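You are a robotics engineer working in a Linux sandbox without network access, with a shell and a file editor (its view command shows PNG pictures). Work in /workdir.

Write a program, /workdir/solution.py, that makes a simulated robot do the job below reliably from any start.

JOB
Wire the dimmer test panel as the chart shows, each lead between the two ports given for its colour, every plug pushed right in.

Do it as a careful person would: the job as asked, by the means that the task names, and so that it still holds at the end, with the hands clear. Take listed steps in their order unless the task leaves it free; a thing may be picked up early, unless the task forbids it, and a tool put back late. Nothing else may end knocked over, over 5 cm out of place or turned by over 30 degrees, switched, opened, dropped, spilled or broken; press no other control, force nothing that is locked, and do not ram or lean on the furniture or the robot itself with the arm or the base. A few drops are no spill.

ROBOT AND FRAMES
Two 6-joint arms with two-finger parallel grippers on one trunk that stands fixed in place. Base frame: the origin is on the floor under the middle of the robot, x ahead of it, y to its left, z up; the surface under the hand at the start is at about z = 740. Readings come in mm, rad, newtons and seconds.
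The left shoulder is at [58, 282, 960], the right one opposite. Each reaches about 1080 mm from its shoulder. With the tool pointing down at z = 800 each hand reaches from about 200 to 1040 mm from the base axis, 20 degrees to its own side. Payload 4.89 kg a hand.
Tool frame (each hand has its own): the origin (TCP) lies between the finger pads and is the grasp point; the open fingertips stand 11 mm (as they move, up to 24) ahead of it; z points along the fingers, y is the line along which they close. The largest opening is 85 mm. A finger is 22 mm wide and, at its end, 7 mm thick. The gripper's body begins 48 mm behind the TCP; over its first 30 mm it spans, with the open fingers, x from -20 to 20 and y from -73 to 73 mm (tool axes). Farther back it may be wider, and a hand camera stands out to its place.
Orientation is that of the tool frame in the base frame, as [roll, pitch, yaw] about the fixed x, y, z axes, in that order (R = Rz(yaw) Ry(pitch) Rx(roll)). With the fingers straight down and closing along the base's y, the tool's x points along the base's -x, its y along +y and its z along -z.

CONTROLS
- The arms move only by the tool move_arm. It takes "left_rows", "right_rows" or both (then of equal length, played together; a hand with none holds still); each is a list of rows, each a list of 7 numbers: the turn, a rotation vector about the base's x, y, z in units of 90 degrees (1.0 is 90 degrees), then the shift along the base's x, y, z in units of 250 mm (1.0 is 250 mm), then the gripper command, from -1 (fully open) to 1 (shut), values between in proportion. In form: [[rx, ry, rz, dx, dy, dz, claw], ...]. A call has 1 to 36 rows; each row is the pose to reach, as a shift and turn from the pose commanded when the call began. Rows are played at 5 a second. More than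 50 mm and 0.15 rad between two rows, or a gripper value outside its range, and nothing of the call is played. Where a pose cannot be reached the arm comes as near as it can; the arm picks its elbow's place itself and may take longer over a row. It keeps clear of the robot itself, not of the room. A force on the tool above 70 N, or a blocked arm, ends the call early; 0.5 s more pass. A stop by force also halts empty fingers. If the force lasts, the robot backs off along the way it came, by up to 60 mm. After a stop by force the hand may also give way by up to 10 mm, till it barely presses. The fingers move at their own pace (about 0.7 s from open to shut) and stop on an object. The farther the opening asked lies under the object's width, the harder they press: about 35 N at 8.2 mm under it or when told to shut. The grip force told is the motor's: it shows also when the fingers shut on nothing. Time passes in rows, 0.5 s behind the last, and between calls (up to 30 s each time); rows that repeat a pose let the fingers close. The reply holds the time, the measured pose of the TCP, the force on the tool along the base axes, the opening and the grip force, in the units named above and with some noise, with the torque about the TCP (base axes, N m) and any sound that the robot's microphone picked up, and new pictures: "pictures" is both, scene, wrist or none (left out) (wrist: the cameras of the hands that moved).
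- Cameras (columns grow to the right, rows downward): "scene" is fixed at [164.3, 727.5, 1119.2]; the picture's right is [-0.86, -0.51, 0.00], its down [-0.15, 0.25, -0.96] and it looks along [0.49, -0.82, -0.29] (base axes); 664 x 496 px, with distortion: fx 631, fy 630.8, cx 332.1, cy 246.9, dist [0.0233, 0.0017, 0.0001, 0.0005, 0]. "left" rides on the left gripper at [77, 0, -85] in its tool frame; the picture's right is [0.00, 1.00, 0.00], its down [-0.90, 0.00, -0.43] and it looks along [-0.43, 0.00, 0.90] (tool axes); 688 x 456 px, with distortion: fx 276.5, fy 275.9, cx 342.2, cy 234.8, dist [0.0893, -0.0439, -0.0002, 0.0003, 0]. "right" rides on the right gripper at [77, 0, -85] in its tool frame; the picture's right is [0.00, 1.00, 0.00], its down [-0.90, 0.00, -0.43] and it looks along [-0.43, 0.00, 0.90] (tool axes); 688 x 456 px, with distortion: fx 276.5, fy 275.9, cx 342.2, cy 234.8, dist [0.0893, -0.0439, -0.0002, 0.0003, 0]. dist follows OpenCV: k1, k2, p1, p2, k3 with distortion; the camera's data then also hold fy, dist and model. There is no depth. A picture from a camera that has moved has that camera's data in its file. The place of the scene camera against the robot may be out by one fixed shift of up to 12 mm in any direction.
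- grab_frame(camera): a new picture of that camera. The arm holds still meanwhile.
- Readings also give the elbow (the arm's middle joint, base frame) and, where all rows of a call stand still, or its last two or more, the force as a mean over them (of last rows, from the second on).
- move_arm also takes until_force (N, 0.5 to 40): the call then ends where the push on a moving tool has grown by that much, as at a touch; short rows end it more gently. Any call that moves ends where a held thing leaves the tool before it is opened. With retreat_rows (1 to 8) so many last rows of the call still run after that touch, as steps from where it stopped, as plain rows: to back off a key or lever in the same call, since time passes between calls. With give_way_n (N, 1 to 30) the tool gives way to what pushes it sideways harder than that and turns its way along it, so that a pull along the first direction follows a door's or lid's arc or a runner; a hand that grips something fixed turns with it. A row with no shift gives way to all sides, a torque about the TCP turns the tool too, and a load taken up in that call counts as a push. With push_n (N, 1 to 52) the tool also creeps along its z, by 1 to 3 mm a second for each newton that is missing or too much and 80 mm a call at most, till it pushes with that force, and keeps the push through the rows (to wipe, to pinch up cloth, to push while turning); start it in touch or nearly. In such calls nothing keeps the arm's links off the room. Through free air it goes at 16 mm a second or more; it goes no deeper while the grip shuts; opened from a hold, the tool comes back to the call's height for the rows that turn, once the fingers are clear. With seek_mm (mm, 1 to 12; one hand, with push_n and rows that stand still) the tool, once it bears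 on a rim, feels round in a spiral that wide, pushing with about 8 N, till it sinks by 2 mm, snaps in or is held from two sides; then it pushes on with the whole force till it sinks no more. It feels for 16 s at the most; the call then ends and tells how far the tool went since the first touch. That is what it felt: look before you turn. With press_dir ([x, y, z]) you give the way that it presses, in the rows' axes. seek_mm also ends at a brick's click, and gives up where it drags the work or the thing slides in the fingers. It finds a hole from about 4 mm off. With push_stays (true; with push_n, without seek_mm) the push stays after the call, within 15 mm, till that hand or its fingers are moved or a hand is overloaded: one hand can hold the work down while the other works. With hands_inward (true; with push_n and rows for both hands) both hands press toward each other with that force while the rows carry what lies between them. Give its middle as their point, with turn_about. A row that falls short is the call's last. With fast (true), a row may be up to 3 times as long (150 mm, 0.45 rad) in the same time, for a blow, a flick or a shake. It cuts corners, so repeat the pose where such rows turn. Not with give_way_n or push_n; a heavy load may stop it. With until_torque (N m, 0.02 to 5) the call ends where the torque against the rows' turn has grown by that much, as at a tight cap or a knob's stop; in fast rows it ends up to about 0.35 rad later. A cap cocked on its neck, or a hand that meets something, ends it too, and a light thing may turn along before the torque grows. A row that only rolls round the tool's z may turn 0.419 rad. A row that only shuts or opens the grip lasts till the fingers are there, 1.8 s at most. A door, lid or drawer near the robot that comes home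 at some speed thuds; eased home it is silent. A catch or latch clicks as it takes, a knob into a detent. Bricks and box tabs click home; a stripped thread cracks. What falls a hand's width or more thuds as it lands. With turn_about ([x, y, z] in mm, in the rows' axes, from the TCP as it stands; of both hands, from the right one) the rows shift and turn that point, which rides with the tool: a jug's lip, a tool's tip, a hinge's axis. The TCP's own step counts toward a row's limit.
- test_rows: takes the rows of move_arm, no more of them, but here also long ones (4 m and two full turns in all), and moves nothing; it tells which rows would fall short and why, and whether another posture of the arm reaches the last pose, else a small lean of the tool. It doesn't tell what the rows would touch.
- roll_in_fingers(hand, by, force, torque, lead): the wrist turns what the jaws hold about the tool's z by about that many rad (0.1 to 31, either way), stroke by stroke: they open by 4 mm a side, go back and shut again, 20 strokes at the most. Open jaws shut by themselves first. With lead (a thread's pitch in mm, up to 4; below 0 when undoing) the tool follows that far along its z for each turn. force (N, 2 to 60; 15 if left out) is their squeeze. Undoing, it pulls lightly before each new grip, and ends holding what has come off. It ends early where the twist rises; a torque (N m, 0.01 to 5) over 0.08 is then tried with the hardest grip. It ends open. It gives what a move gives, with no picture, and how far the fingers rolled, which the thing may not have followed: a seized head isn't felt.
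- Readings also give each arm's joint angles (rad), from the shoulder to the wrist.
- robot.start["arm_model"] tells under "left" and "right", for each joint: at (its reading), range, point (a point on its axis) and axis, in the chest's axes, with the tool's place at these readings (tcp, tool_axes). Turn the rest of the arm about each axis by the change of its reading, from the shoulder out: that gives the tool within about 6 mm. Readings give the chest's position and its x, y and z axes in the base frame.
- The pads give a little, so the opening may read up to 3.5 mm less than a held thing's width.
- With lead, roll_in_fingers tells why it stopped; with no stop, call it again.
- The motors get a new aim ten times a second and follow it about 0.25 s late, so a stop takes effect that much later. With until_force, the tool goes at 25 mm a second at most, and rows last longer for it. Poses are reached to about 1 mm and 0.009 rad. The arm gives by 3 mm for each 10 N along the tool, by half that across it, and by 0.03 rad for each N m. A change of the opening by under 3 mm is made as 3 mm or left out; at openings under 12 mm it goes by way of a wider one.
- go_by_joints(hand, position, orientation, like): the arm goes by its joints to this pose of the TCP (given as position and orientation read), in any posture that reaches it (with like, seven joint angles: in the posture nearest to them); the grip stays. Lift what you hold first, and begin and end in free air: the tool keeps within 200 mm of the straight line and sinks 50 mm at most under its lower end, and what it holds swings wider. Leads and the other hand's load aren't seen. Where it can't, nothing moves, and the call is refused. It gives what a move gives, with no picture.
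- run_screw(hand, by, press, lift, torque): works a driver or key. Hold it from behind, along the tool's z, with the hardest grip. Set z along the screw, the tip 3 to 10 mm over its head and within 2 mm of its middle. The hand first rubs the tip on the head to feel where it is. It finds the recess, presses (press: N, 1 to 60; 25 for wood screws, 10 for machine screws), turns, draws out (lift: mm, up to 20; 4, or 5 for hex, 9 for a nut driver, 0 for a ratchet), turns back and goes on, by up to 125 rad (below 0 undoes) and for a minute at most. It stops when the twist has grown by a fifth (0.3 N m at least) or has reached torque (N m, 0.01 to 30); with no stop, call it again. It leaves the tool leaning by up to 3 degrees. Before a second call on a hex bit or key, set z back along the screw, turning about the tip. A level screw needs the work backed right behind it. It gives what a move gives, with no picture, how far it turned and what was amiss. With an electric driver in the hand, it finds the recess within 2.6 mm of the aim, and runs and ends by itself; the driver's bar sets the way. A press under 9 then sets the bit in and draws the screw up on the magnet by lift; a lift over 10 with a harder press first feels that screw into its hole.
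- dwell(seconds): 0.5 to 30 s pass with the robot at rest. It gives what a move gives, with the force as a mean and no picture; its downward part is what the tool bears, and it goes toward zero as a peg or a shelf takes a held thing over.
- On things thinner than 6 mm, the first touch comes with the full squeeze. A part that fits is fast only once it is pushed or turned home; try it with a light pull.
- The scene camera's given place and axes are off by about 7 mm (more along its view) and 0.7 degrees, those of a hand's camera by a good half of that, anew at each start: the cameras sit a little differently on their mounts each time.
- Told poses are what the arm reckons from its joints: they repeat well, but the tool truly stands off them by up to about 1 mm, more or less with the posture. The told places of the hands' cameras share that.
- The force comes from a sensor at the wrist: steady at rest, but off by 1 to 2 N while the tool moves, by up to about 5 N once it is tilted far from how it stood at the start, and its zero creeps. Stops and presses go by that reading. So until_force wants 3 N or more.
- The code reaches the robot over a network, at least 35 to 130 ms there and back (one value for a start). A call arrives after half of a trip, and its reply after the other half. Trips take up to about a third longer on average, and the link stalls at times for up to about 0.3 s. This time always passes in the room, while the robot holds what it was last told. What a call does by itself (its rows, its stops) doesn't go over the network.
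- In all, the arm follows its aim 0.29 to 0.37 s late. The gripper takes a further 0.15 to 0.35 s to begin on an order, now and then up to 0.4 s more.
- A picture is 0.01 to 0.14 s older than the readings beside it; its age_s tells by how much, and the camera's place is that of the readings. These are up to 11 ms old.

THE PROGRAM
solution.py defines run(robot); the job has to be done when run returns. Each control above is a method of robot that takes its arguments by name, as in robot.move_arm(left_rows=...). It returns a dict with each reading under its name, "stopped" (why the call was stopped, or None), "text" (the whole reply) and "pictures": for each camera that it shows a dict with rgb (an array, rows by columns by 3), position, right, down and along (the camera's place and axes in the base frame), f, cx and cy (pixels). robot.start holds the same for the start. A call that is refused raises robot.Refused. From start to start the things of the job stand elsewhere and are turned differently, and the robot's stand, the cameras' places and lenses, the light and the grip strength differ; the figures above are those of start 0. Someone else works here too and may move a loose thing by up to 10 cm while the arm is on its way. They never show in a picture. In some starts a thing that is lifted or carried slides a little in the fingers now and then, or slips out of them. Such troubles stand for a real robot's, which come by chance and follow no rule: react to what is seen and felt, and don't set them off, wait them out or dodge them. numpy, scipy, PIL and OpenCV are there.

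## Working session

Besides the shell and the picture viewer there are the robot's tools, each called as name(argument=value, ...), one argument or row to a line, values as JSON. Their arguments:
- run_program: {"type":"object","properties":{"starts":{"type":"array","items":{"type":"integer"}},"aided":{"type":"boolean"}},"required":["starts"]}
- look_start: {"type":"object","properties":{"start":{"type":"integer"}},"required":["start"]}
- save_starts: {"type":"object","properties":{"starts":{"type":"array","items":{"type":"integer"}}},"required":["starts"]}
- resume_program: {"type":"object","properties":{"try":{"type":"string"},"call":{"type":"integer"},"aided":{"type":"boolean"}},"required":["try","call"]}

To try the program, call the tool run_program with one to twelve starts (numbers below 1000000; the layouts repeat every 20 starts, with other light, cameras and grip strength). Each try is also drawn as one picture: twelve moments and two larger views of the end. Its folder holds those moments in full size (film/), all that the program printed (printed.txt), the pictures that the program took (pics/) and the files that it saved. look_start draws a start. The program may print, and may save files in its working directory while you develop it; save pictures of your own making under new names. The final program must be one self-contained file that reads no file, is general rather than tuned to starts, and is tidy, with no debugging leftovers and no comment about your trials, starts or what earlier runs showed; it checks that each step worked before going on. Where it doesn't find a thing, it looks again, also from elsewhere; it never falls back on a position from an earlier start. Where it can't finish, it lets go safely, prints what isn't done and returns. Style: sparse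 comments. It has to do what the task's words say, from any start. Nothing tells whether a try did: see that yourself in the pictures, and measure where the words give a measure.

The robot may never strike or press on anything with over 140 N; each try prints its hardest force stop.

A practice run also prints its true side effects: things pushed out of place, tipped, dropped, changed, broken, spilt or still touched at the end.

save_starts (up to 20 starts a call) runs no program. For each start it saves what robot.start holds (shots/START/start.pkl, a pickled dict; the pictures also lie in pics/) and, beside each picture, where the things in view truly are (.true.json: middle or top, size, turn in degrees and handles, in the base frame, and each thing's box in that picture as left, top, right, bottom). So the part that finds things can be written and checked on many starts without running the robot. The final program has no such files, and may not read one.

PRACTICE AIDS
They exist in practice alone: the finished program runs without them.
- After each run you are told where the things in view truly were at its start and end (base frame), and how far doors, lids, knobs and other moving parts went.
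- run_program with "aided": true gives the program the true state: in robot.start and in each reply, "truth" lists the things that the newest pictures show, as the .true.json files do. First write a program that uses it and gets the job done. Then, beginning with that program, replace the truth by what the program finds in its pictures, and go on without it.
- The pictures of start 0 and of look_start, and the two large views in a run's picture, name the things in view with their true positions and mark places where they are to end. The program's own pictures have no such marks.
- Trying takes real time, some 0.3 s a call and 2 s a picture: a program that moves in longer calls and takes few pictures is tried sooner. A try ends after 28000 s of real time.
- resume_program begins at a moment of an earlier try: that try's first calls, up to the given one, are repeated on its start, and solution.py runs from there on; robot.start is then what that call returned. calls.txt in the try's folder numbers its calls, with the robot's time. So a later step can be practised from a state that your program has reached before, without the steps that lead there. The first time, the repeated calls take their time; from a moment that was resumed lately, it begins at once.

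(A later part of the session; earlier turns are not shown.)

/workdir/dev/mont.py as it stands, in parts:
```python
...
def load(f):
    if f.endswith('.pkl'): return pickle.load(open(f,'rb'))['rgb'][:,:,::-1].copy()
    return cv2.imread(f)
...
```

```bash
cd /workdir/dev; cat parts/b_view.py parts/c_plug.py
```

```text
class View:
    """One picture of a hand's camera; grippers lists the (position, axes, opening) of both hands."""

    def __init__(self, picture, grippers, mount):
        self.rgb = picture["rgb"].astype(np.float32)
        self.focal = np.array([picture["f"], picture.get("fy", picture["f"])])
        self.centre = np.array([picture["cx"], picture["cy"]])
        self.dist = np.array(picture.get("dist", np.zeros(5)), float)
        axes = np.column_stack([picture["right"], picture["down"], picture["along"]])
        self.told = np.array(picture["position"], float), Rotation.from_matrix(axes).as_matrix()
        self.grippers = grippers
        self.remount(mount)

    def remount(self, mount):
        position, axes = self.told
        self.position, self.axes = position + axes @ mount[:3], axes @ turn(mount[3:])

    def project(self, points):
        q = (points - self.position) @ self.axes
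        depth = np.maximum(q[..., 2], 1.0)
        x, y = q[..., 0] / depth, q[..., 1] / depth
        k1, k2, p1, p2, k3 = self.dist
        r2 = np.minimum(x * x + y * y, 2.4)
        gain = 1 + r2 * (k1 + r2 * (k2 + r2 * k3))
        u = x * gain + 2 * p1 * x * y + p2 * (r2 + 2 * x * x)
        v = y * gain + 2 * p2 * x * y + p1 * (r2 + 2 * y * y)
        pixels = np.stack([u, v], -1) * self.focal + self.centre
        return np.where(q[..., 2:] > 1, np.clip(pixels, -5000, 5000), -5000)

    @staticmethod
    def sample(image, pixels):
        flat = pixels.reshape(-1, 2).astype(np.float32)
        padded = np.vstack([flat, np.zeros((-len(flat) % 256, 2), np.float32)]).reshape(-1, 256, 2)
        values = cv2.remap(image, padded, None, cv2.INTER_LINEAR)
        return values.reshape(-1, *image.shape[2:])[:len(flat)].reshape(pixels.shape[:-1] + image.shape[2:])

    def flatten(self, origin, axes, half_sizes):
        """The picture laid onto a plane at 1 mm a pixel, and where it is valid."""
        a, b = np.meshgrid(*[np.arange(-half, half + 1.0) for half in half_sizes], indexing="ij")
        pixels = self.project(origin + a[..., None] * axes[:, 0] + b[..., None] * axes[:, 1])
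        return self.sample(self.rgb, pixels), self.sample(self.clear, pixels) > 0.99

    def over_panel(self, points, panel):
        """False where the panel hides a point."""
        eye, local = panel.local(self.position), panel.local(points)
        crossing = eye[:2] + (local - eye)[..., :2] * (eye[2] / np.maximum(eye[2] - local[..., 2:], 1))
        return (local[..., 2] > -2) | ((crossing < PANEL_BOX[0][:2]) | (crossing > PANEL_BOX[1][:2])).any(-1)

    @cached_property
    def clear(self):
        """1 where no gripper is in the way."""
        hidden = np.zeros(self.rgb.shape[:2], np.uint8)
        for position, axes, opening in self.grippers:
            for part in gripper_parts(opening):
                corners = part.reshape(-1, 3) @ axes.T + position
                depth = (corners - self.position) @ self.axes[:, 2]
                if depth.min() < 15:
                    continue
                hull = cv2.convexHull(np.round(self.project(corners) * 8).astype(np.int32))
                cv2.fillConvexPoly(hidden, hull, 1, shift=3)
                cv2.polylines(hidden, [hull], True, 1, int(2 * self.focal[0] / depth.mean()) + 1, shift=3)
        return 1 - hidden.astype(np.float32)

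    @cached_property
    def tones(self):
        """Log redness, blueness and brightness, each against the teal mat's."""
        log = np.log(cv2.GaussianBlur(self.rgb, (0, 0), 0.6) + 6)
        tones = np.dstack([log[..., 0] - log[..., 1], log[..., 2] - log[..., 1], log[..., 1]])
        mat = (np.abs(tones[..., 0] + 0.37) < 0.17) & (np.abs(tones[..., 1] + 0.07) < 0.15)
        if mat.sum() < 2000:
            return tones - np.float32([-0.33, -0.07, np.median(tones[..., 2])])
        return tones - np.median(tones[mat], axis=0)

    @cached_property
    def likeness(self):
        return colour_likeness(self.tones)


def colour_likeness(tones):
    red, blue, light = np.moveaxis(tones, -1, 0)
    grey = ramp(red, 0.08, 0.22) * ramp(red, 0.68, 0.52) * ramp(np.abs(blue), 0.34, 0.2)
    return {
        "black": grey * ramp(light, 0.15, -0.25),
        "white": grey * ramp(light, -0.25, 0.1),
        "red": ramp(red + 0.7 * blue, 0.5, 0.85),
        "blue": ramp(blue - 0.3 * np.maximum(red, 0), 0.15, 0.38),
        "yellow": ramp(blue + red, -0.02, -0.25) * ramp(blue, -0.35, -0.6),
    }


def disc_mean(image, radius):
    size = np.arange(-int(radius) - 1, int(radius) + 2)
    kernel = np.clip(radius + 0.5 - np.hypot(*np.meshgrid(size, size)), 0, 1).astype(np.float32)
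    return cv2.filter2D(image, -1, kernel / kernel.sum())


def peaks(response, floor, spacing, most):
    found = np.argwhere((response == ndimage.maximum_filter(response, spacing)) & (response > floor))
    return found[np.argsort(-response[tuple(found.T)])[:most]]


def match_grid(spots, scales, tolerance):
    """Best fit of the port grid to 2-D spots: (matched ports, their spots)."""
    model, spots = GRID[:, 0] + 1j * GRID[:, 1], spots[:, 0] + 1j * spots[:, 1]
    best, best_score = ([], np.zeros((0, 2))), 0.0
    for (a, b), (i, j) in itertools.product(itertools.permutations(spots, 2), itertools.combinations(range(10), 2)):
        factor = (b - a) / (model[j] - model[i])
        if j - i < 2 or i // 5 != j // 5 or not scales[0] < abs(factor) < scales[1] or factor.real < 0:
            continue
        gaps = np.abs((a + factor * (model - model[i]))[:, None] - spots) / (tolerance * abs(factor))
        score = np.maximum(1 - gaps.min(1) ** 2, 0).sum()
        if score > best_score:
            matched = np.flatnonzero(gaps.min(1) < 1)
            hits = spots[gaps.argmin(1)[matched]]
            best, best_score = (matched, np.column_stack([hits.real, hits.imag])), score
    return best


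def find_panel(view):
    """Rough pose of the panel from its dark sockets, or None."""
    origin, half = np.array([650.0, 0.0, TABLE_Z + PANEL_HEIGHT]), np.array([350, 450])
    flat, valid = view.flatten(origin, np.eye(3), half)
    light = np.log(flat[..., 1] + 6)
    inner = disc_mean(light, 8)
    around = (disc_mean(light, 15) * 15 ** 2 - disc_mean(light, 11) * 11 ** 2) / (15 ** 2 - 11 ** 2)
    valid = cv2.erode(valid.astype(np.uint8), np.ones((15, 15)))
    spots = peaks((around - inner) * valid, 0.3, 25, 24) - half
    matched, spots = match_grid(spots.astype(float), (0.88, 1.14), 4.0)
    if len(matched) < 6 or not {0, 4} <= set(matched % 5):
        return None
    model = GRID[matched, :2]
    (cos, sin, x, y), *_ = np.linalg.lstsq(
        np.vstack([np.column_stack([model * (1, -1), np.tile((1, 0), (len(model), 1))]),
                   np.column_stack([model[:, ::-1], np.tile((0, 1), (len(model), 1))])]), spots.T.ravel(), rcond=None)
    origin = view.position + (origin + (x, y, 0) - view.position) / np.hypot(cos, sin)
    panels = [Panel(origin, np.degrees(np.arctan2(sin, cos)) + flip) for flip in (0, 180)]
    strip = np.array([(70, y, 0) for y in range(-150, 151, 10)])
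    return max(panels, key=lambda p: np.median(view.sample(view.rgb, view.project(p.world(strip)))[:, 0]))


def socket_centre(view, guess, reach):
    """Pixel of the socket's middle near guess, from the rim of its dark disc; None if it isn't plain to see."""
    angles = np.radians(np.arange(0, 360, 9))
    rays = np.column_stack([np.cos(angles), np.sin(angles), 0 * angles])
    radii = np.arange(SOCKET_RADIUS - 3.5, SOCKET_RADIUS + 3.6, 0.25)
    green = np.ascontiguousarray(view.rgb[..., 1])
    steps = np.arange(-reach, reach + 1.0)
    tries = guess + np.array([(x, y, 0) for x in steps for y in steps])
    inner, outer = (view.sample(green, view.project(tries[:, None] + r * rays)).mean(1) for r in (7.0, 11.0))
    centre = tries[np.argmax(outer - inner)]
    for _ in range(2):
        pixels = view.project(centre + rays[:, None] * radii[:, None])
        if view.sample(view.clear, pixels).min() < 0.99:
            return None
        profiles = view.sample(green, pixels)
        dark, bright = np.median(profiles[:, 2:6]), np.median(profiles[:, -3:])
        if bright < 1.4 * dark:
            return None
        rim = radii[0] + 0.25 * ramp(profiles, 0.75 * bright + 0.25 * dark, 0.25 * bright + 0.75 * dark).sum(1)
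        fit = least_squares(lambda p: rays[:, :2] @ p[:2] + p[2] - rim, [0, 0, SOCKET_RADIUS],
                            loss="cauchy", f_scale=0.2)
        centre = centre + (*fit.x[:2], 0)
    if np.percentile(np.abs(fit.fun), 60) > 0.35 or abs(fit.x[2] - SOCKET_RADIUS) > 1.0:
        return None
    return view.project(centre)


def calibrate(views, panel):
    """Fits a camera's place on its mount and the panel's pose to the sockets in several views."""
    state = np.r_[np.zeros(6), panel.origin, panel.yaw]
    spread = np.array([4, 4, 4, 0.008, 0.008, 0.008])
    for reach in (16, 8, 2):
        sockets = Panel(state[6:9], state[9]).world(GRID)
        seen = [{k: pixel for k, socket in enumerate(sockets)
                 if (pixel := socket_centre(view, socket, reach)) is not None} for view in views]
        if sum(len(found) >= 3 for found in seen) < 3:
            raise Trouble("too few sockets are to be seen")

        def misses(x):
            sockets, out = Panel(x[6:9], x[9]).world(GRID), [0.2 * x[:6] / spread]
            for view, found in zip(views, seen):
                view.remount(x[:6])
                if found:
                    out.append((view.project(sockets[list(found)]) - np.array(list(found.values()))).ravel())
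            return np.concatenate(out)

        state = least_squares(misses, state, loss="soft_l1", f_scale=0.4, x_scale=np.r_[spread, 4, 4, 4, 1]).x
        miss = np.median(np.abs(misses(state)))
        for view in views:
            view.__dict__.pop("clear", None)
    if miss > 0.6:
        raise Trouble("the sockets don't agree between the pictures")
    return state[:6], Panel(state[6:9], state[9])


def read_chart(view, middle, heading):
    """{colour: its two ports} from the chart's drawing of the panel, or None."""
    axes, half = np.column_stack([compass(heading, 60), compass(heading + 90)]), np.array([170, 300])
    flat, valid = view.flatten(middle, axes, half)
    log = np.log(flat + 6)
    tones = np.dstack([log[..., 0] - log[..., 1], log[..., 2] - log[..., 1], log[..., 1]])
    paper = valid & (np.abs(tones[..., :2]).max(-1) < 0.14)
    if paper.sum() < 10000:
        return None
    paper &= tones[..., 2] > np.percentile(tones[paper][:, 2], 40)
    likeness = colour_likeness(tones - np.median(tones[paper], axis=0) + np.float32([0.33, 0, 0.58]))
    ink = [likeness[colour] * valid for colour in COLOURS if colour != "white"]
    response = np.max([disc_mean(image, 7) - disc_mean(image, 16) for image in ink], axis=0)
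    matched, spots = match_grid(peaks(response, 0.3, 21, 22).astype(float), (0.6, 1.5), 9.0)
    if len(matched) < 6 or min(np.sum(matched < 5), np.sum(matched >= 5)) < 2:
        return None
    warp, _ = cv2.findHomography(GRID[matched, :2], spots)
    if warp is None:
        return None
    places = cv2.perspectiveTransform(GRID[None, :, :2], warp)[0][:, ::-1]
    shares = np.array([View.sample(disc_mean(likeness[colour], 3), places) for colour in COLOURS])
    wiring = {}
    for colour, share in zip(COLOURS, shares):
        ends = np.flatnonzero((share > 0.6) & (share == shares.max(0)))
        if len(ends) != 2:
            return None
        if View.sample(likeness[colour], np.linspace(*places[ends], 40)).mean() < 0.35:
            return None
        wiring[colour] = [PORTS[k] for k in ends]
    return wiring


class Plug:
    """face is the middle of the body's end at the pin; axis points along the pin."""

    def __init__(self, face, axis, score=0.0):
        self.face, self.axis, self.score = np.array(face, float), unit(axis), float(score)

    def at(self, along):
        return self.face + along * self.axis

    @property
    def tip(self):
        return self.at(PIN)

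    @property
    def middle(self):
        return self.at(-BODY / 2)

    def placed(self, position, axes):
        return Plug(position + axes @ self.face, axes @ self.axis, self.score)

    def relative(self, position, axes):
        return Plug((self.face - position) @ axes, self.axis @ axes, self.score)


# Points on a plug's outline: along the axis, across it, bulge of the end face, normal (across, along), weight.
PAINTED = [(s, 6, 0, 1, 0, 1) for s in np.linspace(-24, -2, 8)] + [
    (0, 4.2, 4.3, 0, 1, 2), (-BODY, 5, -3.3, 0, -1, 0.7), (-30, 3.6, 0, 1, 0, 1), (-34, 3.2, 0, 1, 0, 1)]
BARE = [(s, 2, 0, 1, 0, 0.7) for s in (4, 7, 10, 12)] + [(PIN, 0.5, 1, 0, 1, 0.5)]
PAINTED, BARE = (np.vstack([np.array(rows) * (1, sign, 1, sign, 1, 1) for sign in (1, -1)]) for rows in (PAINTED, BARE))


def outline(view, faces, axes, rows):
    """Outline points, normals and weights of many plugs as the view sees them; a shaded end face counts little."""
    sight = unit(faces - 10 * axes - view.position)
    across = unit(np.cross(sight, axes))
    ahead = np.cross(across, sight)
    slant = (sight * axes).sum(-1, keepdims=True)
    points = faces[:, None] + rows[:, :3] @ np.stack([axes, across, np.abs(slant) * ahead], 1)
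    weights = rows[:, 5] * np.where(rows[:, 0] == 0, ramp(slant, -0.4, -0.1), 1)
    return points, rows[:, 3:5] @ np.stack([across, ahead], 1), weights


def colour_score(views, panel, colour, faces, axes):
    """About 1 where a plug of this colour stands out in all the views, 0 where nothing does."""
    total, count = 0.0, 4.0
    tail = np.array([(s, r, 0, 0, 0, 0) for s in (-41, -47, 19, 25) for r in (-2.5, 0, 2.5)])
    for view in views:
        likeness = view.likeness[colour]
        points, normals, weights = outline(view, faces, axes, PAINTED)
        pixels = view.project(np.stack([points - 2.2 * normals, points + 2.4 * normals]))
        inner, outer = view.sample(likeness, pixels)
        weights = weights * view.sample(view.clear, pixels).min(0) * view.over_panel(points, panel)
        pixels = view.project(outline(view, faces, axes, tail)[0])
        ends = (view.sample(likeness, pixels) * view.sample(view.clear, pixels)).reshape(-1, 4, 3).max(-1)
        total += (weights * inner * (1 - 0.8 * outer)).sum(1) + weights.mean(1) * (ends @ (1, 1, -1, -1))
        count += weights.sum(1)
    return total / count


def edge_score(views, panel, faces, axes):
    total, count = 0.0, 4.0
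    rows = np.vstack([PAINTED, BARE])
    for view in views:
        points, normals, weights = outline(view, faces, axes, rows)
        step = 0.9 * np.linalg.norm(faces[0] - view.position) / view.focal[0]
        pixels = view.project(np.stack([points - step * normals, points + step * normals]))
        inner, outer = view.sample(view.rgb, pixels)
        contrast = np.linalg.norm(inner - outer, axis=-1) / (np.linalg.norm(inner + outer, axis=-1).mean() + 20)
        weights = weights * view.sample(view.clear, pixels).min(0) * view.over_panel(points, panel)
        total += (weights * np.sqrt(contrast + 0.01)).sum(1)
        count += weights.sum(1)
    return total / count


def climb(score, start, spread, rounds):
    """Maximises score, a function of many rows of parameters, by drawing ever closer to the best."""
    random = np.random.default_rng(0)
    middle, cover = np.array(start, float), np.diag(np.square(spread))
    for _ in range(rounds):
        tries = np.vstack([middle, random.multivariate_normal(middle, cover, 255)])
        best = tries[np.argsort(-score(tries))[:24]]
        cover = 0.25 * cover + 0.75 * (best - middle).T @ (best - middle) / len(best)
        middle = best.mean(0)
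    return middle


def fit_plug(views, panel, colour, guess, freedom, fine=True, held=False):
    """Fits a plug near guess; freedom's rows are the shifts and turns (about its middle) by which it may be off."""
    def poses(steps):
        moves = steps @ freedom
        axes = Rotation.from_rotvec(moves[:, 3:]).apply(guess.axis)
        return guess.middle + moves[:, :3] + BODY / 2 * axes, axes

    def rough(steps):
        return colour_score(views, panel, colour, *poses(steps)) * (1 if held else plausibility(panel, *poses(steps)))

    best = climb(rough, np.zeros(len(freedom)), np.ones(len(freedom)), 7)
    if fine:
        best = climb(lambda steps: 0.4 * rough(steps) + edge_score(views, panel, *poses(steps)),
                     best, np.full(len(freedom), 0.3), 9)
    (face,), (axis,) = poses(best[None])
    return Plug(face, axis, rough(best[None])[0])


def free_moves(plug, shift=3.0, angle=0.25):
    pivots = np.linalg.svd(plug.axis[None])[2][1:]
    return np.block([[shift * np.eye(3), np.zeros((3, 3))], [np.zeros((2, 3)), angle * pivots]])


def thick_spots(views, panel, colour, middle, reach):
    """Places near middle where all the views show something of this colour that is as thick as a plug."""
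    x, y, _ = panel.local(middle)
    places = np.stack(np.meshgrid(np.arange(x - reach[0], x + reach[0], 4.0), np.arange(y - reach[1], y + reach[1], 4.0),
                                  np.arange(TABLE_LEVEL + 5, 60, 4.0), indexing="ij"), -1).astype(np.float32)
    total, count = 0.0, 0.8
    points = panel.world(places)
    for view in views:
        mask = (view.likeness[colour] > 0.4).astype(np.uint8)
        inside = cv2.distanceTransform(cv2.morphologyEx(mask, cv2.MORPH_CLOSE, np.ones((3, 3))), cv2.DIST_L2, 3)
        pixels = view.project(points)
        scale = np.linalg.norm(points - view.position, axis=-1) / view.focal[0]
        broad = view.sample(cv2.dilate(inside, np.ones((13, 13))), pixels) * scale
        weights = view.sample(view.clear, pixels) * view.over_panel(points, panel)
        total += weights * ramp(view.sample(inside, pixels) * scale, 1.0, 5.0) * (1 - 0.5 * ramp(broad, 9, 13))
        count += weights
    response = ndimage.gaussian_filter(total / count * (panel.room(points) > 2), 0.7)
    return points[tuple(peaks(response, 0.15, 5, 20).T)]


def plausibility(panel, faces, axes):
    """1 for a plug that rests on something, less for one in the air and 0 for one sunk into something."""
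    gaps = np.min([panel.room(faces + along * axes) - radius for along, radius in ((12, 2), (-4, 5), (-22, 5))], axis=0)
    return ramp(gaps, -7, -3) * (1 - 0.25 * ramp(gaps, 5, 20))


def find_plugs(views, panel, colour, middle, reach, seated):
    """The loose plugs of a colour within reach (x, y) of middle, the plainest first."""
    axes = np.array([compass(heading, rise) for rise in range(-90, 31, 15)
                     for heading in np.arange(0, 360, 15 / max(np.cos(np.radians(rise)), 0.04))])
    shifts, axes = np.vstack([along * axes for along in (5, 13, 21)]), np.tile(axes, (3, 1))
    guesses = []
    for spot in thick_spots(views, panel, colour, middle, reach):
        faces = spot + shifts
        scores = colour_score(views, panel, colour, faces, axes) * plausibility(panel, faces, axes)
        guesses.append(Plug(faces[scores.argmax()], axes[scores.argmax()], scores.max()))
    plugs = []
    for guess in sorted(guesses, key=lambda plug: -plug.score)[:7]:
        if guess.score < 0.25 or any(np.linalg.norm(guess.middle - other.middle) < 9 for other in plugs + seated):
            continue
        both = [guess, Plug(guess.at(-BODY), -guess.axis)]
        plug = max((fit_plug(views, panel, colour, way, free_moves(way), False) for way in both), key=lambda p: p.score)
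        plug = fit_plug(views, panel, colour, plug, free_moves(plug))
        if plug.score > 0.72 and all(np.linalg.norm(plug.middle - other.middle) > 11 for other in plugs + seated):
            plugs.append(plug)
    return sorted(plugs, key=lambda plug: -plug.score)


def stands(views, colour, socket):
    """Whether a plug of this colour hides both the socket's dark disc and the panel behind it."""
    heights = np.array([(2, 3.5, 5), (14, 19, 24)])
    shares = [view.sample(view.likeness[colour] * view.clear, view.project(socket + heights[..., None] * UP)).mean(1).min()
              for view in views]
    return np.sum(np.array(shares) > 0.55) >= 2
```

```bash
cd /workdir/dev; cat parts/rec.py load.py build.sh; ls ../runs/009_start17 ../runs/009_start17/film; grep -n "black" ../runs/009_start17/log.txt | head -30
```

```text
import pickle as _pk, time as _tm, sys as _sys, traceback as _tb
np.set_printoptions(precision=1, suppress=True, linewidth=220)
_F = open('log.txt', 'w')
def _log(*a): print(*a, file=_F, flush=True)
class _Rec:
    def __init__(s, robot):
        s._r = robot; s.start = robot.start; s.Refused = robot.Refused; s.state = dict(robot.start); s.log = []; s.t0 = _tm.time(); s.notes = []; s.calls = 0; s.truth = None; s.trace = []
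    def move_arm(s, **kw):
        r = s._r.move_arm(**kw); s.state.update(r); s.calls += 1
        s.trace.append({k: v for k, v in r.items() if k.startswith(('left', 'right', 'clock'))})
        if r['stopped']: _log('   [stop]', r['clock'], r['stopped'][:130])
        for l in r['text'].split('\n'):
            if 'heard' in l: _log('   [%s]' % l[:80], r['clock'])
        if _sys._getframe(3).f_code.co_name == 'press':
            h = 'left' if 'left_rows' in kw else 'right'
            _log('      p', r[h + '_position'], r[h + '_wrist_force'], r[h + '_grip_width'])
        return r
    def grab_frame(s, camera):
        r = s._r.grab_frame(camera=camera); p = r['pictures'][camera]; s.calls += 1
        f = _sys._getframe(1); names = []
        while f and len(names) < 12:
            if f.f_code.co_name != 'w': names.append(f.f_code.co_name)
            f = f.f_back
        s.log.append(dict(cam=camera, pic={k: v for k, v in p.items() if k != 'rgb'}, state={k: v for k, v in s.state.items() if k.startswith(('left', 'right', 'clock'))}, truth=r.get('truth'), by=names[1:4]))
        s.truth = r.get('truth')
        return r
    def __getattr__(s, k): return getattr(s._r, k)
    def note(s, kind, **kw): s.notes.append(dict(kind=kind, n=len(s.log), clock=s.state['clock'], **kw))
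    def save(s):
        _pk.dump(dict(log=s.log, notes=s.notes, trace=s.trace), open('rec.pkl', 'wb')); _log('real time', round(_tm.time() - s.t0), 'cpu', round(_tm.process_time()))
def _pl(p, truth=None, colour=None):
    c = p.at(-6); o = f"{c} h{np.degrees(np.arctan2(p.axis[1], p.axis[0])):.0f} t{np.degrees(np.arccos(-p.axis[2])):.0f} s{p.score:.2f}"
    T = [t for t in truth or [] if t['name'] == f'{colour} test plug']
    if T:
        t = min(T, key=lambda t: np.linalg.norm(c - t['centre'])); o += f" err{c - t['centre']} T{t.get('tilt')}"
    return o
def _short(x):
    if isinstance(x, Arm): return x.name
    if isinstance(x, Plug): return _pl(x)
    if isinstance(x, (list, tuple)): return '(' + ','.join(_short(v) for v in x) + ')' if not any(isinstance(v, View) for v in x) else 'views'
    if isinstance(x, float): return f'{x:.1f}'
    return 'fn' if callable(x) else str(x)
def _wrap(name):
    f = getattr(Job, name)
    def w(self, *a, **k):
        R = self.robot; n = len(R.log); c0 = R.calls
        try: out = f(self, *a, **k)
        except Trouble as e:
            _log(f"{R.state['clock']:.0f}s c{c0}-{R.calls} p{n}-{len(R.log)} {name}{_short(a)} TROUBLE {e}")
            if name == 'measure' and a[0].held: _log('   held', a[0].held.tip, round(a[0].lean, 1))
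            raise
        if name not in ('spot', 'advance') or name == 'spot' and a[3][0] < 150: _log(f"{R.state['clock']:.0f}s c{c0}-{R.calls} p{n}-{len(R.log)} {name}{_short(a)} -> {_short(out) if name != 'spot' else len(out)}")
        if name == 'survey_panel':
            R.note('cal', hand=a[0].name, mount=a[0].mount, origin=self.panel.origin, yaw=self.panel.yaw); _log('   ', self.panel.origin.round(2).tolist(), round(self.panel.yaw, 2))
        if name == 'spot':
            R.note('spot', count=len(a[0]), colour=a[1], middle=a[2], reach=a[3], seated=dict(self.seated))
            for p in out: _log('    ', a[1], _pl(p, R.truth, a[1]))
            if not out and a[3][0] < 150: _log('     truth', [(t['centre'], t.get('tilt')) for t in R.truth or [] if t['name'] == a[1] + ' test plug'])
        if name == 'inspect': R.note('inspect', seated=dict(self.seated), gone=out)
        if name == 'pick' and out: _log('   held', out.held.tip, round(out.lean, 1), 'w', out.opening); R.note('pick', colour=a[0], face=out.held.face, axis=out.held.axis)
        if name == 'measure':
            h = a[0].held; _log('   held', h.tip, round(a[0].lean, 1), _pl(h.placed(*a[0].pose), R.truth, a[1])); R.note('measure', hand=a[0].name, colour=a[1], face=h.face, axis=h.axis)
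        return out
    setattr(Job, name, w)
for _n in 'survey_panel study_chart spot plan_grasp pick carry measure lane press insert push_home plug_in order let_go recover inspect unplug press_again advance'.split():
    if hasattr(Job, _n): _wrap(_n)
_run = run
def run(robot):
    rec = _Rec(robot)
    try: _run(rec)
    except Exception as e: _log(_tb.format_exc()); print('EXC', repr(e))
    finally: rec.save()
import pickle,glob,json,time,os,sys
_d=os.path.dirname(os.path.abspath('/workdir/dev/load.py'))
for _p in ['a_base','b_view','c_plug','d_arm','e_job']:
    if os.path.exists(f'{_d}/parts/{_p}.py'): exec(compile(open(f'{_d}/parts/{_p}.py').read(),f'{_d}/parts/{_p}.py','exec'))
sys.path.insert(0,_d)
from mont import mont
np.set_printoptions(precision=2, suppress=True, linewidth=220)
def grippers(s): return [(np.array(s[h+'_position']),Rotation.from_euler('xyz',s[h+'_orientation']).as_matrix(),s[h+'_grip_width']) for h in HANDS]
class Run:
    def __init__(s,name):
        s.dir=glob.glob(f'/workdir/runs/{name}')[0]; d=pickle.load(open(s.dir+'/rec.pkl','rb')); s.log,s.notes=d['log'],d['notes']
        s.files=sorted([f for f in glob.glob(s.dir+'/pics/*.png') if not os.path.basename(f).startswith('000')],key=lambda f:int(os.path.basename(f).split('_')[0]))
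        s.mount={h:np.zeros(6) for h in HANDS}; s.panel=None
        for n in s.notes:
            if n['kind']=='cal': s.mount[n['hand']]=n['mount']; s.panel=Panel(n['origin'],n['yaw'])
    def view(s,i):
        l=s.log[i]; p=dict(l['pic']); p['rgb']=cv2.imread(s.files[i])[:,:,::-1].copy()
        return View(p,grippers(l['state']),s.mount[l['cam']])
class FakeRobot: start=pickle.load(open('/workdir/shots/0/start.pkl','rb'))
def draw(view,plugs,centre=None,half=45,zoom=4,mask=False):
    c=view.project(centre if centre is not None else plugs[0].middle); x0,y0=np.round(c-half).astype(int)
    M=np.float32([[zoom,0,(-x0+.5)*zoom-.5],[0,zoom,(-y0+.5)*zoom-.5]])
    src=view.rgb if not mask else view.rgb+(1-view.clear[...,None])*np.float32([30,0,30])
    im=cv2.warpAffine(np.clip(src,0,255).astype(np.uint8)[:,:,::-1],M,(2*half*zoom,)*2,flags=cv2.INTER_CUBIC)
    for p in plugs:
        pts=view.project(outline(view,p.face[None],p.axis[None],np.vstack([PAINTED,BARE]))[0][0])
        for q in pts: cv2.circle(im,tuple(np.round((M@[*q,1])*8).astype(int).tolist()),10,(255,0,255),-1,cv2.LINE_AA,3)
    return im
def tplugs(truth,colour): return [t for t in truth if t['name']==colour+' test plug']
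def report(p,truth,colour):
    c=p.at(-6); T=tplugs(truth,colour); t=min(T,key=lambda t:np.linalg.norm(c-t['centre'])) if T else None
    return f"{colour} sc {p.score:.2f} c {c.round(1)} head {np.degrees(np.arctan2(p.axis[1],p.axis[0])):.1f} tilt {np.degrees(np.arccos(-p.axis[2])):.1f}"+(f" | err {(c-t['centre']).round(1)} true tilt {t.get('tilt')}" if t else '')
cd /workdir/dev/parts; cat a_base.py b_view.py c_plug.py d_arm.py e_job.py > /workdir/dev/final.py
if [ "$1" = final ]; then cp /workdir/dev/final.py /workdir/solution.py; else cat /workdir/dev/final.py $@ rec.py > /workdir/solution.py; fi
python3 -m py_compile /workdir/solution.py; rm -rf /workdir/__pycache__
../runs/009_start17:
calls.txt
film
film.png
log.txt
pics
printed.txt
rec.pkl
solution.py

../runs/009_start17/film:
00_0s.png
01_52s.png
02_119s.png
03_171s.png
04_275s.png
05_424s.png
06_655s.png
07_854s.png
08_1055s.png
09_1236s.png
10_1524s.png
11_1826s.png
3:28s c15-19 p7-9 study_chart(left) -> {'black': [(0, 1), (1, 0)], 'red': [(0, 0), (1, 2)], 'blue': [(0, 4), (1, 3)], 'yellow': [(0, 2), (1, 4)], 'white': [(0, 3), (1, 1)]}
4:     black [502.  213.4 756.4] h-91 t88 s1.01 err[ 0.  -0.6 -0.6] T90
5:     black [546.2 213.6 756.6] h-91 t90 s0.98 err[ 0.2 -0.4 -0.4] T90
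12:     black [ 746.9 -126.9  761.6] h60 t63 s0.74 err[ 200.9 -340.9    4.6] T90
17:79s c46-46 p22-22 order() -> (red,yellow,blue,white,black)
205:695s c318-318 p65-65 spot(views,black,[502.1 220.4 756.6],(140,140)) -> 2
206:     black [502.2 213.9 757. ] h-90 t90 s0.99 err[ 0.2 -0.1 -0. ] T90
207:     black [546.1 213.8 757.5] h-90 t91 s0.96 err[ 0.1 -0.2  0.5] T90
208:695s c318-318 p65-65 plan_grasp(left,black,[502.2 213.9 757.9] h-90 t90 s0.99) -> (0,50,9.5,26)
209:707s c311-323 p62-66 pick(black) -> left
212:718s c323-325 p66-66 carry(left,black,[490.4  66.7 785.9]) -> None
213:728s c325-329 p66-67 measure(left,black) -> None
225:750s c323-340 p66-67 plug_in(left,black,(0,1)) -> None
226:762s c347-347 p70-70 spot(views,black,[500.8 206.5 767.7],(140,140)) -> 1
227:     black [507.7 195.6 761.2] h137 t62 s0.99 err[-0.3 -0.4  0.2] T62
228:762s c347-347 p70-70 plan_grasp(left,black,[507.7 195.6 761.2] h137 t62 s0.99) -> (0,50,7.5,26)
229:777s c340-352 p67-71 pick(black) -> left
232:782s c352-353 p71-71 carry(left,black,[490.3 130.7 785.9]) -> None
233:793s c353-357 p71-72 measure(left,black) -> None
236:800s c352-360 p71-72 plug_in(left,black,(1,0)) TROUBLE the left arm fell short
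237:800s c340-360 p67-72 advance(black,(1,0)) TROUBLE the left arm fell short
238:804s c360-362 p72-72 let_go(right,black) -> None
239:814s c363-367 p72-72 let_go(left,black) -> None
240:819s c360-369 p72-72 recover(black) -> None
241:829s c375-375 p75-75 spot(views,black,[425.6  98.9 756.4],(140,140)) -> 0
243:843s c381-381 p78-78 spot(views,black,[328.3 122.4 751.9],(140,140)) -> 0
245:857s c387-387 p81-81 spot(views,black,[458.5   2.6 751.9],(140,140)) -> 1
246:     black [ 637.1 -108.1  805.2] h-53 t72 s0.73 err[  37.1 -186.1   14.2] T0
247:876s c394-394 p84-84 spot(views,black,[ 633.1 -102.8  807.4],(140,140)) -> 0
249:891s c401-401 p87-87 spot(views,black,[478.1 222.6 751.9],(140,140)) -> 1
```

```bash
cd /workdir/dev; sed -n 205,240p ../runs/009_start17/log.txt | cut -c1-200; grep -E "^ *(35[0-9]|36[0-2])\b" ../runs/009_start17/calls.txt | cut -c1-250; python3 - <<'E'
import pickle,numpy as np
np.set_printoptions(precision=1,suppress=True,linewidth=200)
d=pickle.load(open('/workdir/runs/009_start17/rec.pkl','rb'))
for t in d['trace']:
    if 790<t['clock']<806: print(t['clock'],t['left_position'],np.degrees(t['left_orientation']),t['left_wrist_force'],t['left_moment'],t['left_grip_width'], t['left_joint angles'])
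E
```

```text
695s c318-318 p65-65 spot(views,black,[502.1 220.4 756.6],(140,140)) -> 2
     black [502.2 213.9 757. ] h-90 t90 s0.99 err[ 0.2 -0.1 -0. ] T90
     black [546.1 213.8 757.5] h-90 t91 s0.96 err[ 0.1 -0.2  0.5] T90
695s c318-318 p65-65 plan_grasp(left,black,[502.2 213.9 757.9] h-90 t90 s0.99) -> (0,50,9.5,26)
707s c311-323 p62-66 pick(black) -> left
   held [18.1  0.  42.9] 50.1 w 12.6
707s c323-323 p66-66 lane(left,(0,1)) -> 180.1
718s c323-325 p66-66 carry(left,black,[490.4  66.7 785.9]) -> None
728s c325-329 p66-67 measure(left,black) -> None
   held [16.4  0.  42.1] 50.6 [492.8  76.7 805.6] h-99 t28 s0.81 err[-0.2  0.7  0.6] T28
      p [553.1, 66.8, 822.5] [-0.3, -1.2, 3.0] 12.6
      p [553.1, 67.0, 820.5] [-1.0, -1.0, 6.1] 12.6
739s c332-334 p67-67 press(left,[16.4  0.  42.1],-3.2,10,2.3) -> (-3.5,3.8)
      p [552.8, 67.0, 815.8] [-0.6, -0.6, 10.6] 12.6
   [heard: snap] 741.9
      p [553.0, 67.0, 810.9] [-3.4, -0.5, 11.5] 12.6
      p [552.8, 67.0, 810.7] [-3.6, 0.6, 21.6] 12.6
      p [552.8, 67.0, 810.6] [-3.3, 0.8, 24.2] 12.6
745s c334-338 p67-67 press(left,[16.4  0.  42.1],-15.0,21,2.3) -> (-13.0,21.9)
745s c329-338 p67-67 insert(left,(0,1),180.1,((0,0))) -> True
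750s c323-340 p66-67 plug_in(left,black,(0,1)) -> None
762s c347-347 p70-70 spot(views,black,[500.8 206.5 767.7],(140,140)) -> 1
     black [507.7 195.6 761.2] h137 t62 s0.99 err[-0.3 -0.4  0.2] T62
762s c347-347 p70-70 plan_grasp(left,black,[507.7 195.6 761.2] h137 t62 s0.99) -> (0,50,7.5,26)
777s c340-352 p67-71 pick(black) -> left
   held [19.  -0.  41.2] 49.9 w 12.6
777s c352-352 p71-71 lane(left,(1,0)) -> 180.1
782s c352-353 p71-71 carry(left,black,[490.3 130.7 785.9]) -> None
793s c353-357 p71-72 measure(left,black) -> None
   held [19.5  0.  40. ] 51.8 [491.4 140.3 804.2] h-103 t28 s0.76 err[0.4 0.3 0.2] T28
800s c357-360 p72-72 insert(left,(1,0),180.1,((0,0))) TROUBLE the left arm fell short
800s c352-360 p71-72 plug_in(left,black,(1,0)) TROUBLE the left arm fell short
800s c340-360 p67-72 advance(black,(1,0)) TROUBLE the left arm fell short
804s c360-362 p72-72 let_go(right,black) -> None
814s c363-367 p72-72 let_go(left,black) -> None
819s c360-369 p72-72 recover(black) -> None
350 772.6 s grab_frame
351 775.1 s move_arm
352 776.8 s move_arm
353 782.4 s move_arm
354 786.6 s move_arm
355 788.1 s move_arm
356 788.2 s grab_frame
357 793.0 s move_arm
358 795.4 s move_arm
359 798.2 s move_arm
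360 800.1 s move_arm
361 803.2 s move_arm
362 804.5 s move_arm
793.0 [474.3, 152.5, 822.6] [-140.6   42.2 -158.9] [-0.6, -2.0, 3.2] [0.33, 0.28, 0.27] 12.6 [0.138, 0.784, 0.0, 2.608, 4.318, 1.262, 0.387]
795.4 [516.5, 130.5, 848.9] [-179.7   51.9 -179.8] [-1.1, -1.2, 1.9] [0.08, 0.15, 0.14] 12.6 [0.478, 0.602, 0.0, 2.379, 3.831, 1.939, 0.312]
798.2 [599.3, 132.0, 841.9] [ 180.    52.  -179.8] [-9.3, 2.6, 8.4] [0.19, 0.18, 0.26] 11.5 [0.391, 0.672, 0.0, 2.203, 3.742, 1.878, 0.251]
800.1 [599.9, 131.7, 837.2] [-179.9   53.1 -179.7] [-8.2, 2.1, 25.0] [0.28, -0.03, 0.26] 11.5 [0.393, 0.698, 0.0, 2.199, 3.784, 1.885, 0.248]
803.2 [600.0, 131.7, 837.2] [-179.9   53.1 -179.7] [-7.9, 1.8, 25.1] [0.29, -0.01, 0.27] 11.5 [0.393, 0.7, 0.0, 2.199, 3.786, 1.885, 0.248]
804.5 [600.0, 131.7, 837.2] [-179.9   53.1 -179.7] [-8.1, 1.8, 24.9] [0.29, -0.03, 0.27] 11.5 [0.393, 0.7, 0.0, 2.199, 3.786, 1.885, 0.248]
```

```bash
cd /workdir/dev; cat > zt.py <<'E'
import pickle,numpy as np,sys,glob
for r in sorted(glob.glob('/workdir/runs/'+sys.argv[1])):
    d=pickle.load(open(r+'/rec.pkl','rb')); last={}; print(r)
    for i,l in enumerate(d['log']):
        if l['state']['clock']>float(sys.argv[2]): break
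        for t in l['truth'] or []:
            if 'test plug' in t['name'] and t.get('tilt',0)<8 and 788<t['centre'][2]<802:
                k=(t['name'].split()[0],round(t['centre'][0]/46),round(t['centre'][1]/64))
                if k not in last or abs(last[k]-t['centre'][2])>0.3:
                    if k in last or abs(t['centre'][2]-791)>0.3: print('  ',i,round(l['state']['clock']),k,t['centre'],t.get('tilt'),'was',last.get(k))
                    last[k]=t['centre'][2]
E
python3 zt.py '009*' 1000
```

```text
/workdir/runs/009_start1
   59 576 ('blue', 12, -2) [575.0, -125.0, 794.0] 1 was 791.0
   80 927 ('red', 13, 2) [608.0, 130.0, 792.0] 1 was None
   80 927 ('blue', 13, -2) [579.0, -125.0, 794.0] 0 was None
/workdir/runs/009_start10
   37 328 ('yellow', 12, 0) [575.0, 3.0, 793.0] 2 was None
   41 358 ('yellow', 12, 0) [575.0, 3.0, 794.0] 1 was 793.0
   67 738 ('white', 14, 1) [621.0, 67.0, 795.0] 1 was None
   77 877 ('red', 13, 2) [601.0, 139.0, 793.0] 2 was None
   77 877 ('yellow', 13, 0) [589.0, 12.0, 794.0] 0 was None
/workdir/runs/009_start15
   37 337 ('yellow', 12, 0) [575.0, 3.0, 793.0] 2 was None
   41 369 ('yellow', 12, 0) [575.0, 3.0, 794.0] 1 was 793.0
   77 917 ('red', 13, 2) [605.0, 131.0, 792.0] 1 was None
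   77 917 ('yellow', 13, 0) [592.0, 4.0, 794.0] 0 was None
   82 980 ('red', 13, 2) [608.0, 132.0, 793.0] 1 was 792.0
/workdir/runs/009_start17
   62 688 ('white', 14, 1) [621.0, 67.0, 793.0] 2 was None
   72 822 ('red', 13, 2) [607.0, 141.0, 792.0] 2 was None
/workdir/runs/009_start19
   37 320 ('yellow', 12, 0) [575.0, 3.0, 794.0] 2 was None
   41 366 ('yellow', 12, 0) [575.0, 3.0, 793.0] 2 was 794.0
   45 396 ('yellow', 12, 0) [575.0, 3.0, 794.0] 1 was 793.0
   81 976 ('red', 13, 2) [590.0, 131.0, 792.0] 1 was None
   81 976 ('yellow', 13, 0) [584.0, 3.0, 794.0] 0 was None
/workdir/runs/009_start3
   37 327 ('yellow', 14, -1) [625.0, -47.0, 793.0] 2 was None
   41 360 ('yellow', 14, -1) [625.0, -47.0, 794.0] 1 was 793.0
   62 678 ('white', 15, 0) [671.0, 17.0, 794.0] 2 was None
   72 804 ('red', 14, 1) [655.0, 80.0, 792.0] 2 was 791.0
```

```bash
cd /workdir/runs; for s in 1 3 10 15 17 19; do echo == $s; awk '/\(1,0\)\) TROUBLE/{exit} {print}' 009_start$s/log.txt | grep -E "insert|push_home|TROUBLE|heard" | grep -v -E "plug_in|advance" | cut -c1-110 | sed -e 's/ p[0-9]*-[0-9]* / /' | tr '\n' ';' | cut -c1-1700; echo; done
```

```text
== 1
   [heard: snap] 150.4;152s c63-73 insert(right,(0,0),179.9,((0,0))) -> True;   [heard: thud] 186.2;186s c87-88 carry(right,red,[490.1   2.3 784.7]) TROUBLE the plug has slipped out of the right hand;   [heard: snap] 254.5;258s c109-122 insert(right,(1,2),179.9,((0,0))) -> True;291s c137-138 carry(left,yellow,[490.1   2.3 784.7]) TROUBLE the plug has slipped out of the left hand;   [heard: snap] 369.3;372s c163-173 insert(left,(0,2),179.9,((0,0))) -> True;   [heard: snap] 435.8;439s c192-203 insert(left,(1,4),179.9,((0,0))) -> True;510s c224-233 insert(right,(0,4),179.9,((0,0))) -> False;   [heard: snap] 531.5;537s c234-248 push_home(right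,(0,4),179.9) -> True;601s c266-277 insert(right,(1,3),179.9,((0,0))) -> False;   [heard: snap] 615.2;621s c278-288 push_home(right,(1,3),179.9) -> True;   [heard: snap] 689.9;694s c308-319 insert(left,(0,3),179.9,((0,0))) -> True;758s c338-347 insert(left,(1,1),179.9,((0,0))) -> False;   [heard: snap] 773.2;780s c348-359 push_home(left,(1,1),179.9) -> True;   [heard: snap] 845.6;850s c379-390 insert(left,(0,1),179.9,((0,0))) -> True;905s c409-412 insert(left,(1,0),179.9,((0,0))) TROUBLE the left arm fell short;

== 3
   [heard: snap] 149.6;153s c63-74 insert(right,(0,0),179.9,((0,0))) -> True;   [heard: snap] 214.0;219s c93-104 insert(right,(1,2),179.9,((0,0))) -> True;293s c125-136 insert(left,(0,2),179.9,((0,0))) -> False;   [heard: snap] 312.2;318s c137-151 push_home(left,(0,2),179.9) -> True;   [heard: snap] 382.5;386s c169-181 insert(left,(1,4),179.9,((0,0))) -> True;   [heard: snap] 456.1;459s c202-213 insert(right,(0,4),179.9,((0,0))) -> True;   [heard: snap] 522.3;524s c232-242 insert(right,(1,3),179.9,((0,0))) -> True;   [heard: snap] 596.5;598s c263-273 insert(left,(0,3),179.9,((0,0))) -> True;   [heard: snap] 663.3;666s c292-304 insert(left,(1,1),179.9,((0,0))) -> True;   [heard: snap] 733.6;737s c324-334 insert(left,(0,1),179.9,((0,0))) -> True;789s c353-355 insert(left,(1,0),179.9,((0,0))) TROUBLE the left arm fell short;

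== 10
   [heard: snap] 148.0;151s c63-73 insert(right,(0,0),180.0,((0,0))) -> True;   [heard: snap] 213.0;218s c92-103 insert(right,(1,2),180.0,((0,0))) -> True;293s c124-135 insert(left,(0,2),180.0,((0,0))) -> False;   [heard: snap] 313.9;320s c136-150 push_home(left,(0,2),180.0) -> True;362s c164-168 measure(left,yellow) TROUBLE the yellow plug has slid in the fingers;   [heard: snap] 441.0;444s c195-206 insert(right,(1,4),180.0,((0,0))) -> True;   [heard: snap] 510.5;514s c226-236 insert(right,(0,4),180.0,((0,0))) -> True;   [heard: snap] 581.0;584s c255-268 insert(right,(1,3),180.0,((0,0))) -> True;   [heard: snap] 655.8;659s c289-299 insert(left,(0,3),180.0,((0,0))) -> True;   [heard: snap] 725.4;727s c318-330 insert(left,(1,1),180.0,((0,0))) -> True;   [heard: snap] 797.1;799s c350-361 insert(left,(0,1),180.0,((0,0))) -> True;855s c380-383 insert(left,(1,0),180.0,((0,0))) TROUBLE the left arm fell short;

== 15
   [heard: snap] 150.6;155s c63-74 insert(right,(0,0),180.0,((0,0))) -> True;   [heard: snap] 219.9;223s c94-105 insert(left,(1,2),180.0,((0,0))) -> True;300s c125-138 insert(left,(0,2),180.0,((0,0))) -> False;   [heard: snap] 317.9;328s c139-154 push_home(left,(0,2),180.0) -> True;373s c168-172 measure(left,yellow) TROUBLE the yellow plug has slid in the fingers;   [heard: snap] 454.7;456s c199-211 insert(right,(1,4),180.0,((0,0))) -> True;   [heard: snap] 525.9;529s c231-243 insert(right,(0,4),180.0,((0,0))) -> True;   [heard: snap] 592.9;596s c262-273 insert(right,(1,3),180.0,((0,0))) -> True;   [heard: snap] 667.2;672s c294-305 insert(left,(0,3),180.0,((0,0))) -> False;700s c306-320 push_home(left,(0,3),180.0) -> True;   [heard: snap] 763.1;766s c338-349 insert(left,(1,1),180.0,((0,0))) -> True;   [heard: snap] 833.5;835s c369-378 insert(left,(0,1),180.0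,((0,0))) -> True;889s c397-399 insert(left,(1,0),180.0,((0,0))) TROUBLE the left arm fell short;

== 17
   [heard: snap] 150.2;153s c63-74 insert(right,(0,0),180.1,((0,0))) -> True;   [heard: snap] 217.4;219s c93-103 insert(right,(1,2),180.1,((0,0))) -> True;   [heard: snap] 291.1;294s c124-135 insert(left,(0,2),180.1,((0,0))) -> True;   [heard: snap] 355.9;359s c154-165 insert(left,(1,4),180.1,((0,0))) -> True;430s c186-196 insert(right,(0,4),180.1,((0,0))) -> False;   [heard: snap] 444.5;451s c197-207 push_home(right,(0,4),180.1) -> True;   [heard: snap] 510.8;514s c225-235 insert(right,(1,3),180.1,((0,0))) -> True;   [heard: snap] 587.6;591s c256-268 insert(left,(0,3),180.1,((0,0))) -> True;658s c287-298 insert(left,(1,1),180.1,((0,0))) -> False;   [heard: snap] 672.0;680s c299-310 push_home(left,(1,1),180.1) -> True;   [heard: snap] 741.9;745s c329-338 insert(left,(0,1),180.1,((0,0))) -> True;800s c357-360 insert(left,(1,0),180.1,((0,0))) TROUBLE the left arm fell short;

== 19
   [heard: snap] 146.6;150s c63-72 insert(right,(0,0),179.9,((0,0))) -> True;   [heard: snap] 210.5;215s c91-102 insert(right,(1,2),179.9,((0,0))) -> True;287s c123-132 insert(left,(0,2),179.9,((0,0))) -> False;   [heard: snap] 302.8;310s c133-145 push_home(left,(0,2),179.9) -> False;357s c158-172 push_home(left,(0,2),179.9) -> True;401s c186-190 measure(left,yellow) TROUBLE the yellow plug has slid in the fingers;   [heard: snap] 486.0;489s c217-231 insert(right,(1,4),179.9,((0,0))) -> False;509s c232-242 push_home(right,(1,4),179.9) -> True;   [heard: snap] 573.1;576s c261-271 insert(right,(0,4),179.9,((0,0))) -> True;   [heard: snap] 644.5;648s c290-303 insert(right,(1,3),179.9,((0,0))) -> True;   [heard: snap] 718.8;725s c324-336 insert(left,(0,3),179.9,((0,0))) -> False;748s c337-349 push_home(left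,(0,3),179.9) -> True;   [heard: snap] 811.1;814s c367-378 insert(left,(1,1),179.9,((0,0))) -> True;882s c398-407 insert(left,(0,1),179.9,((0,0))) -> False;   [heard: snap] 896.4;902s c408-418 push_home(left,(0,1),179.9) -> True;952s c436-438 insert(left,(1,0),179.9,((0,0))) TROUBLE the left arm fell short;
```

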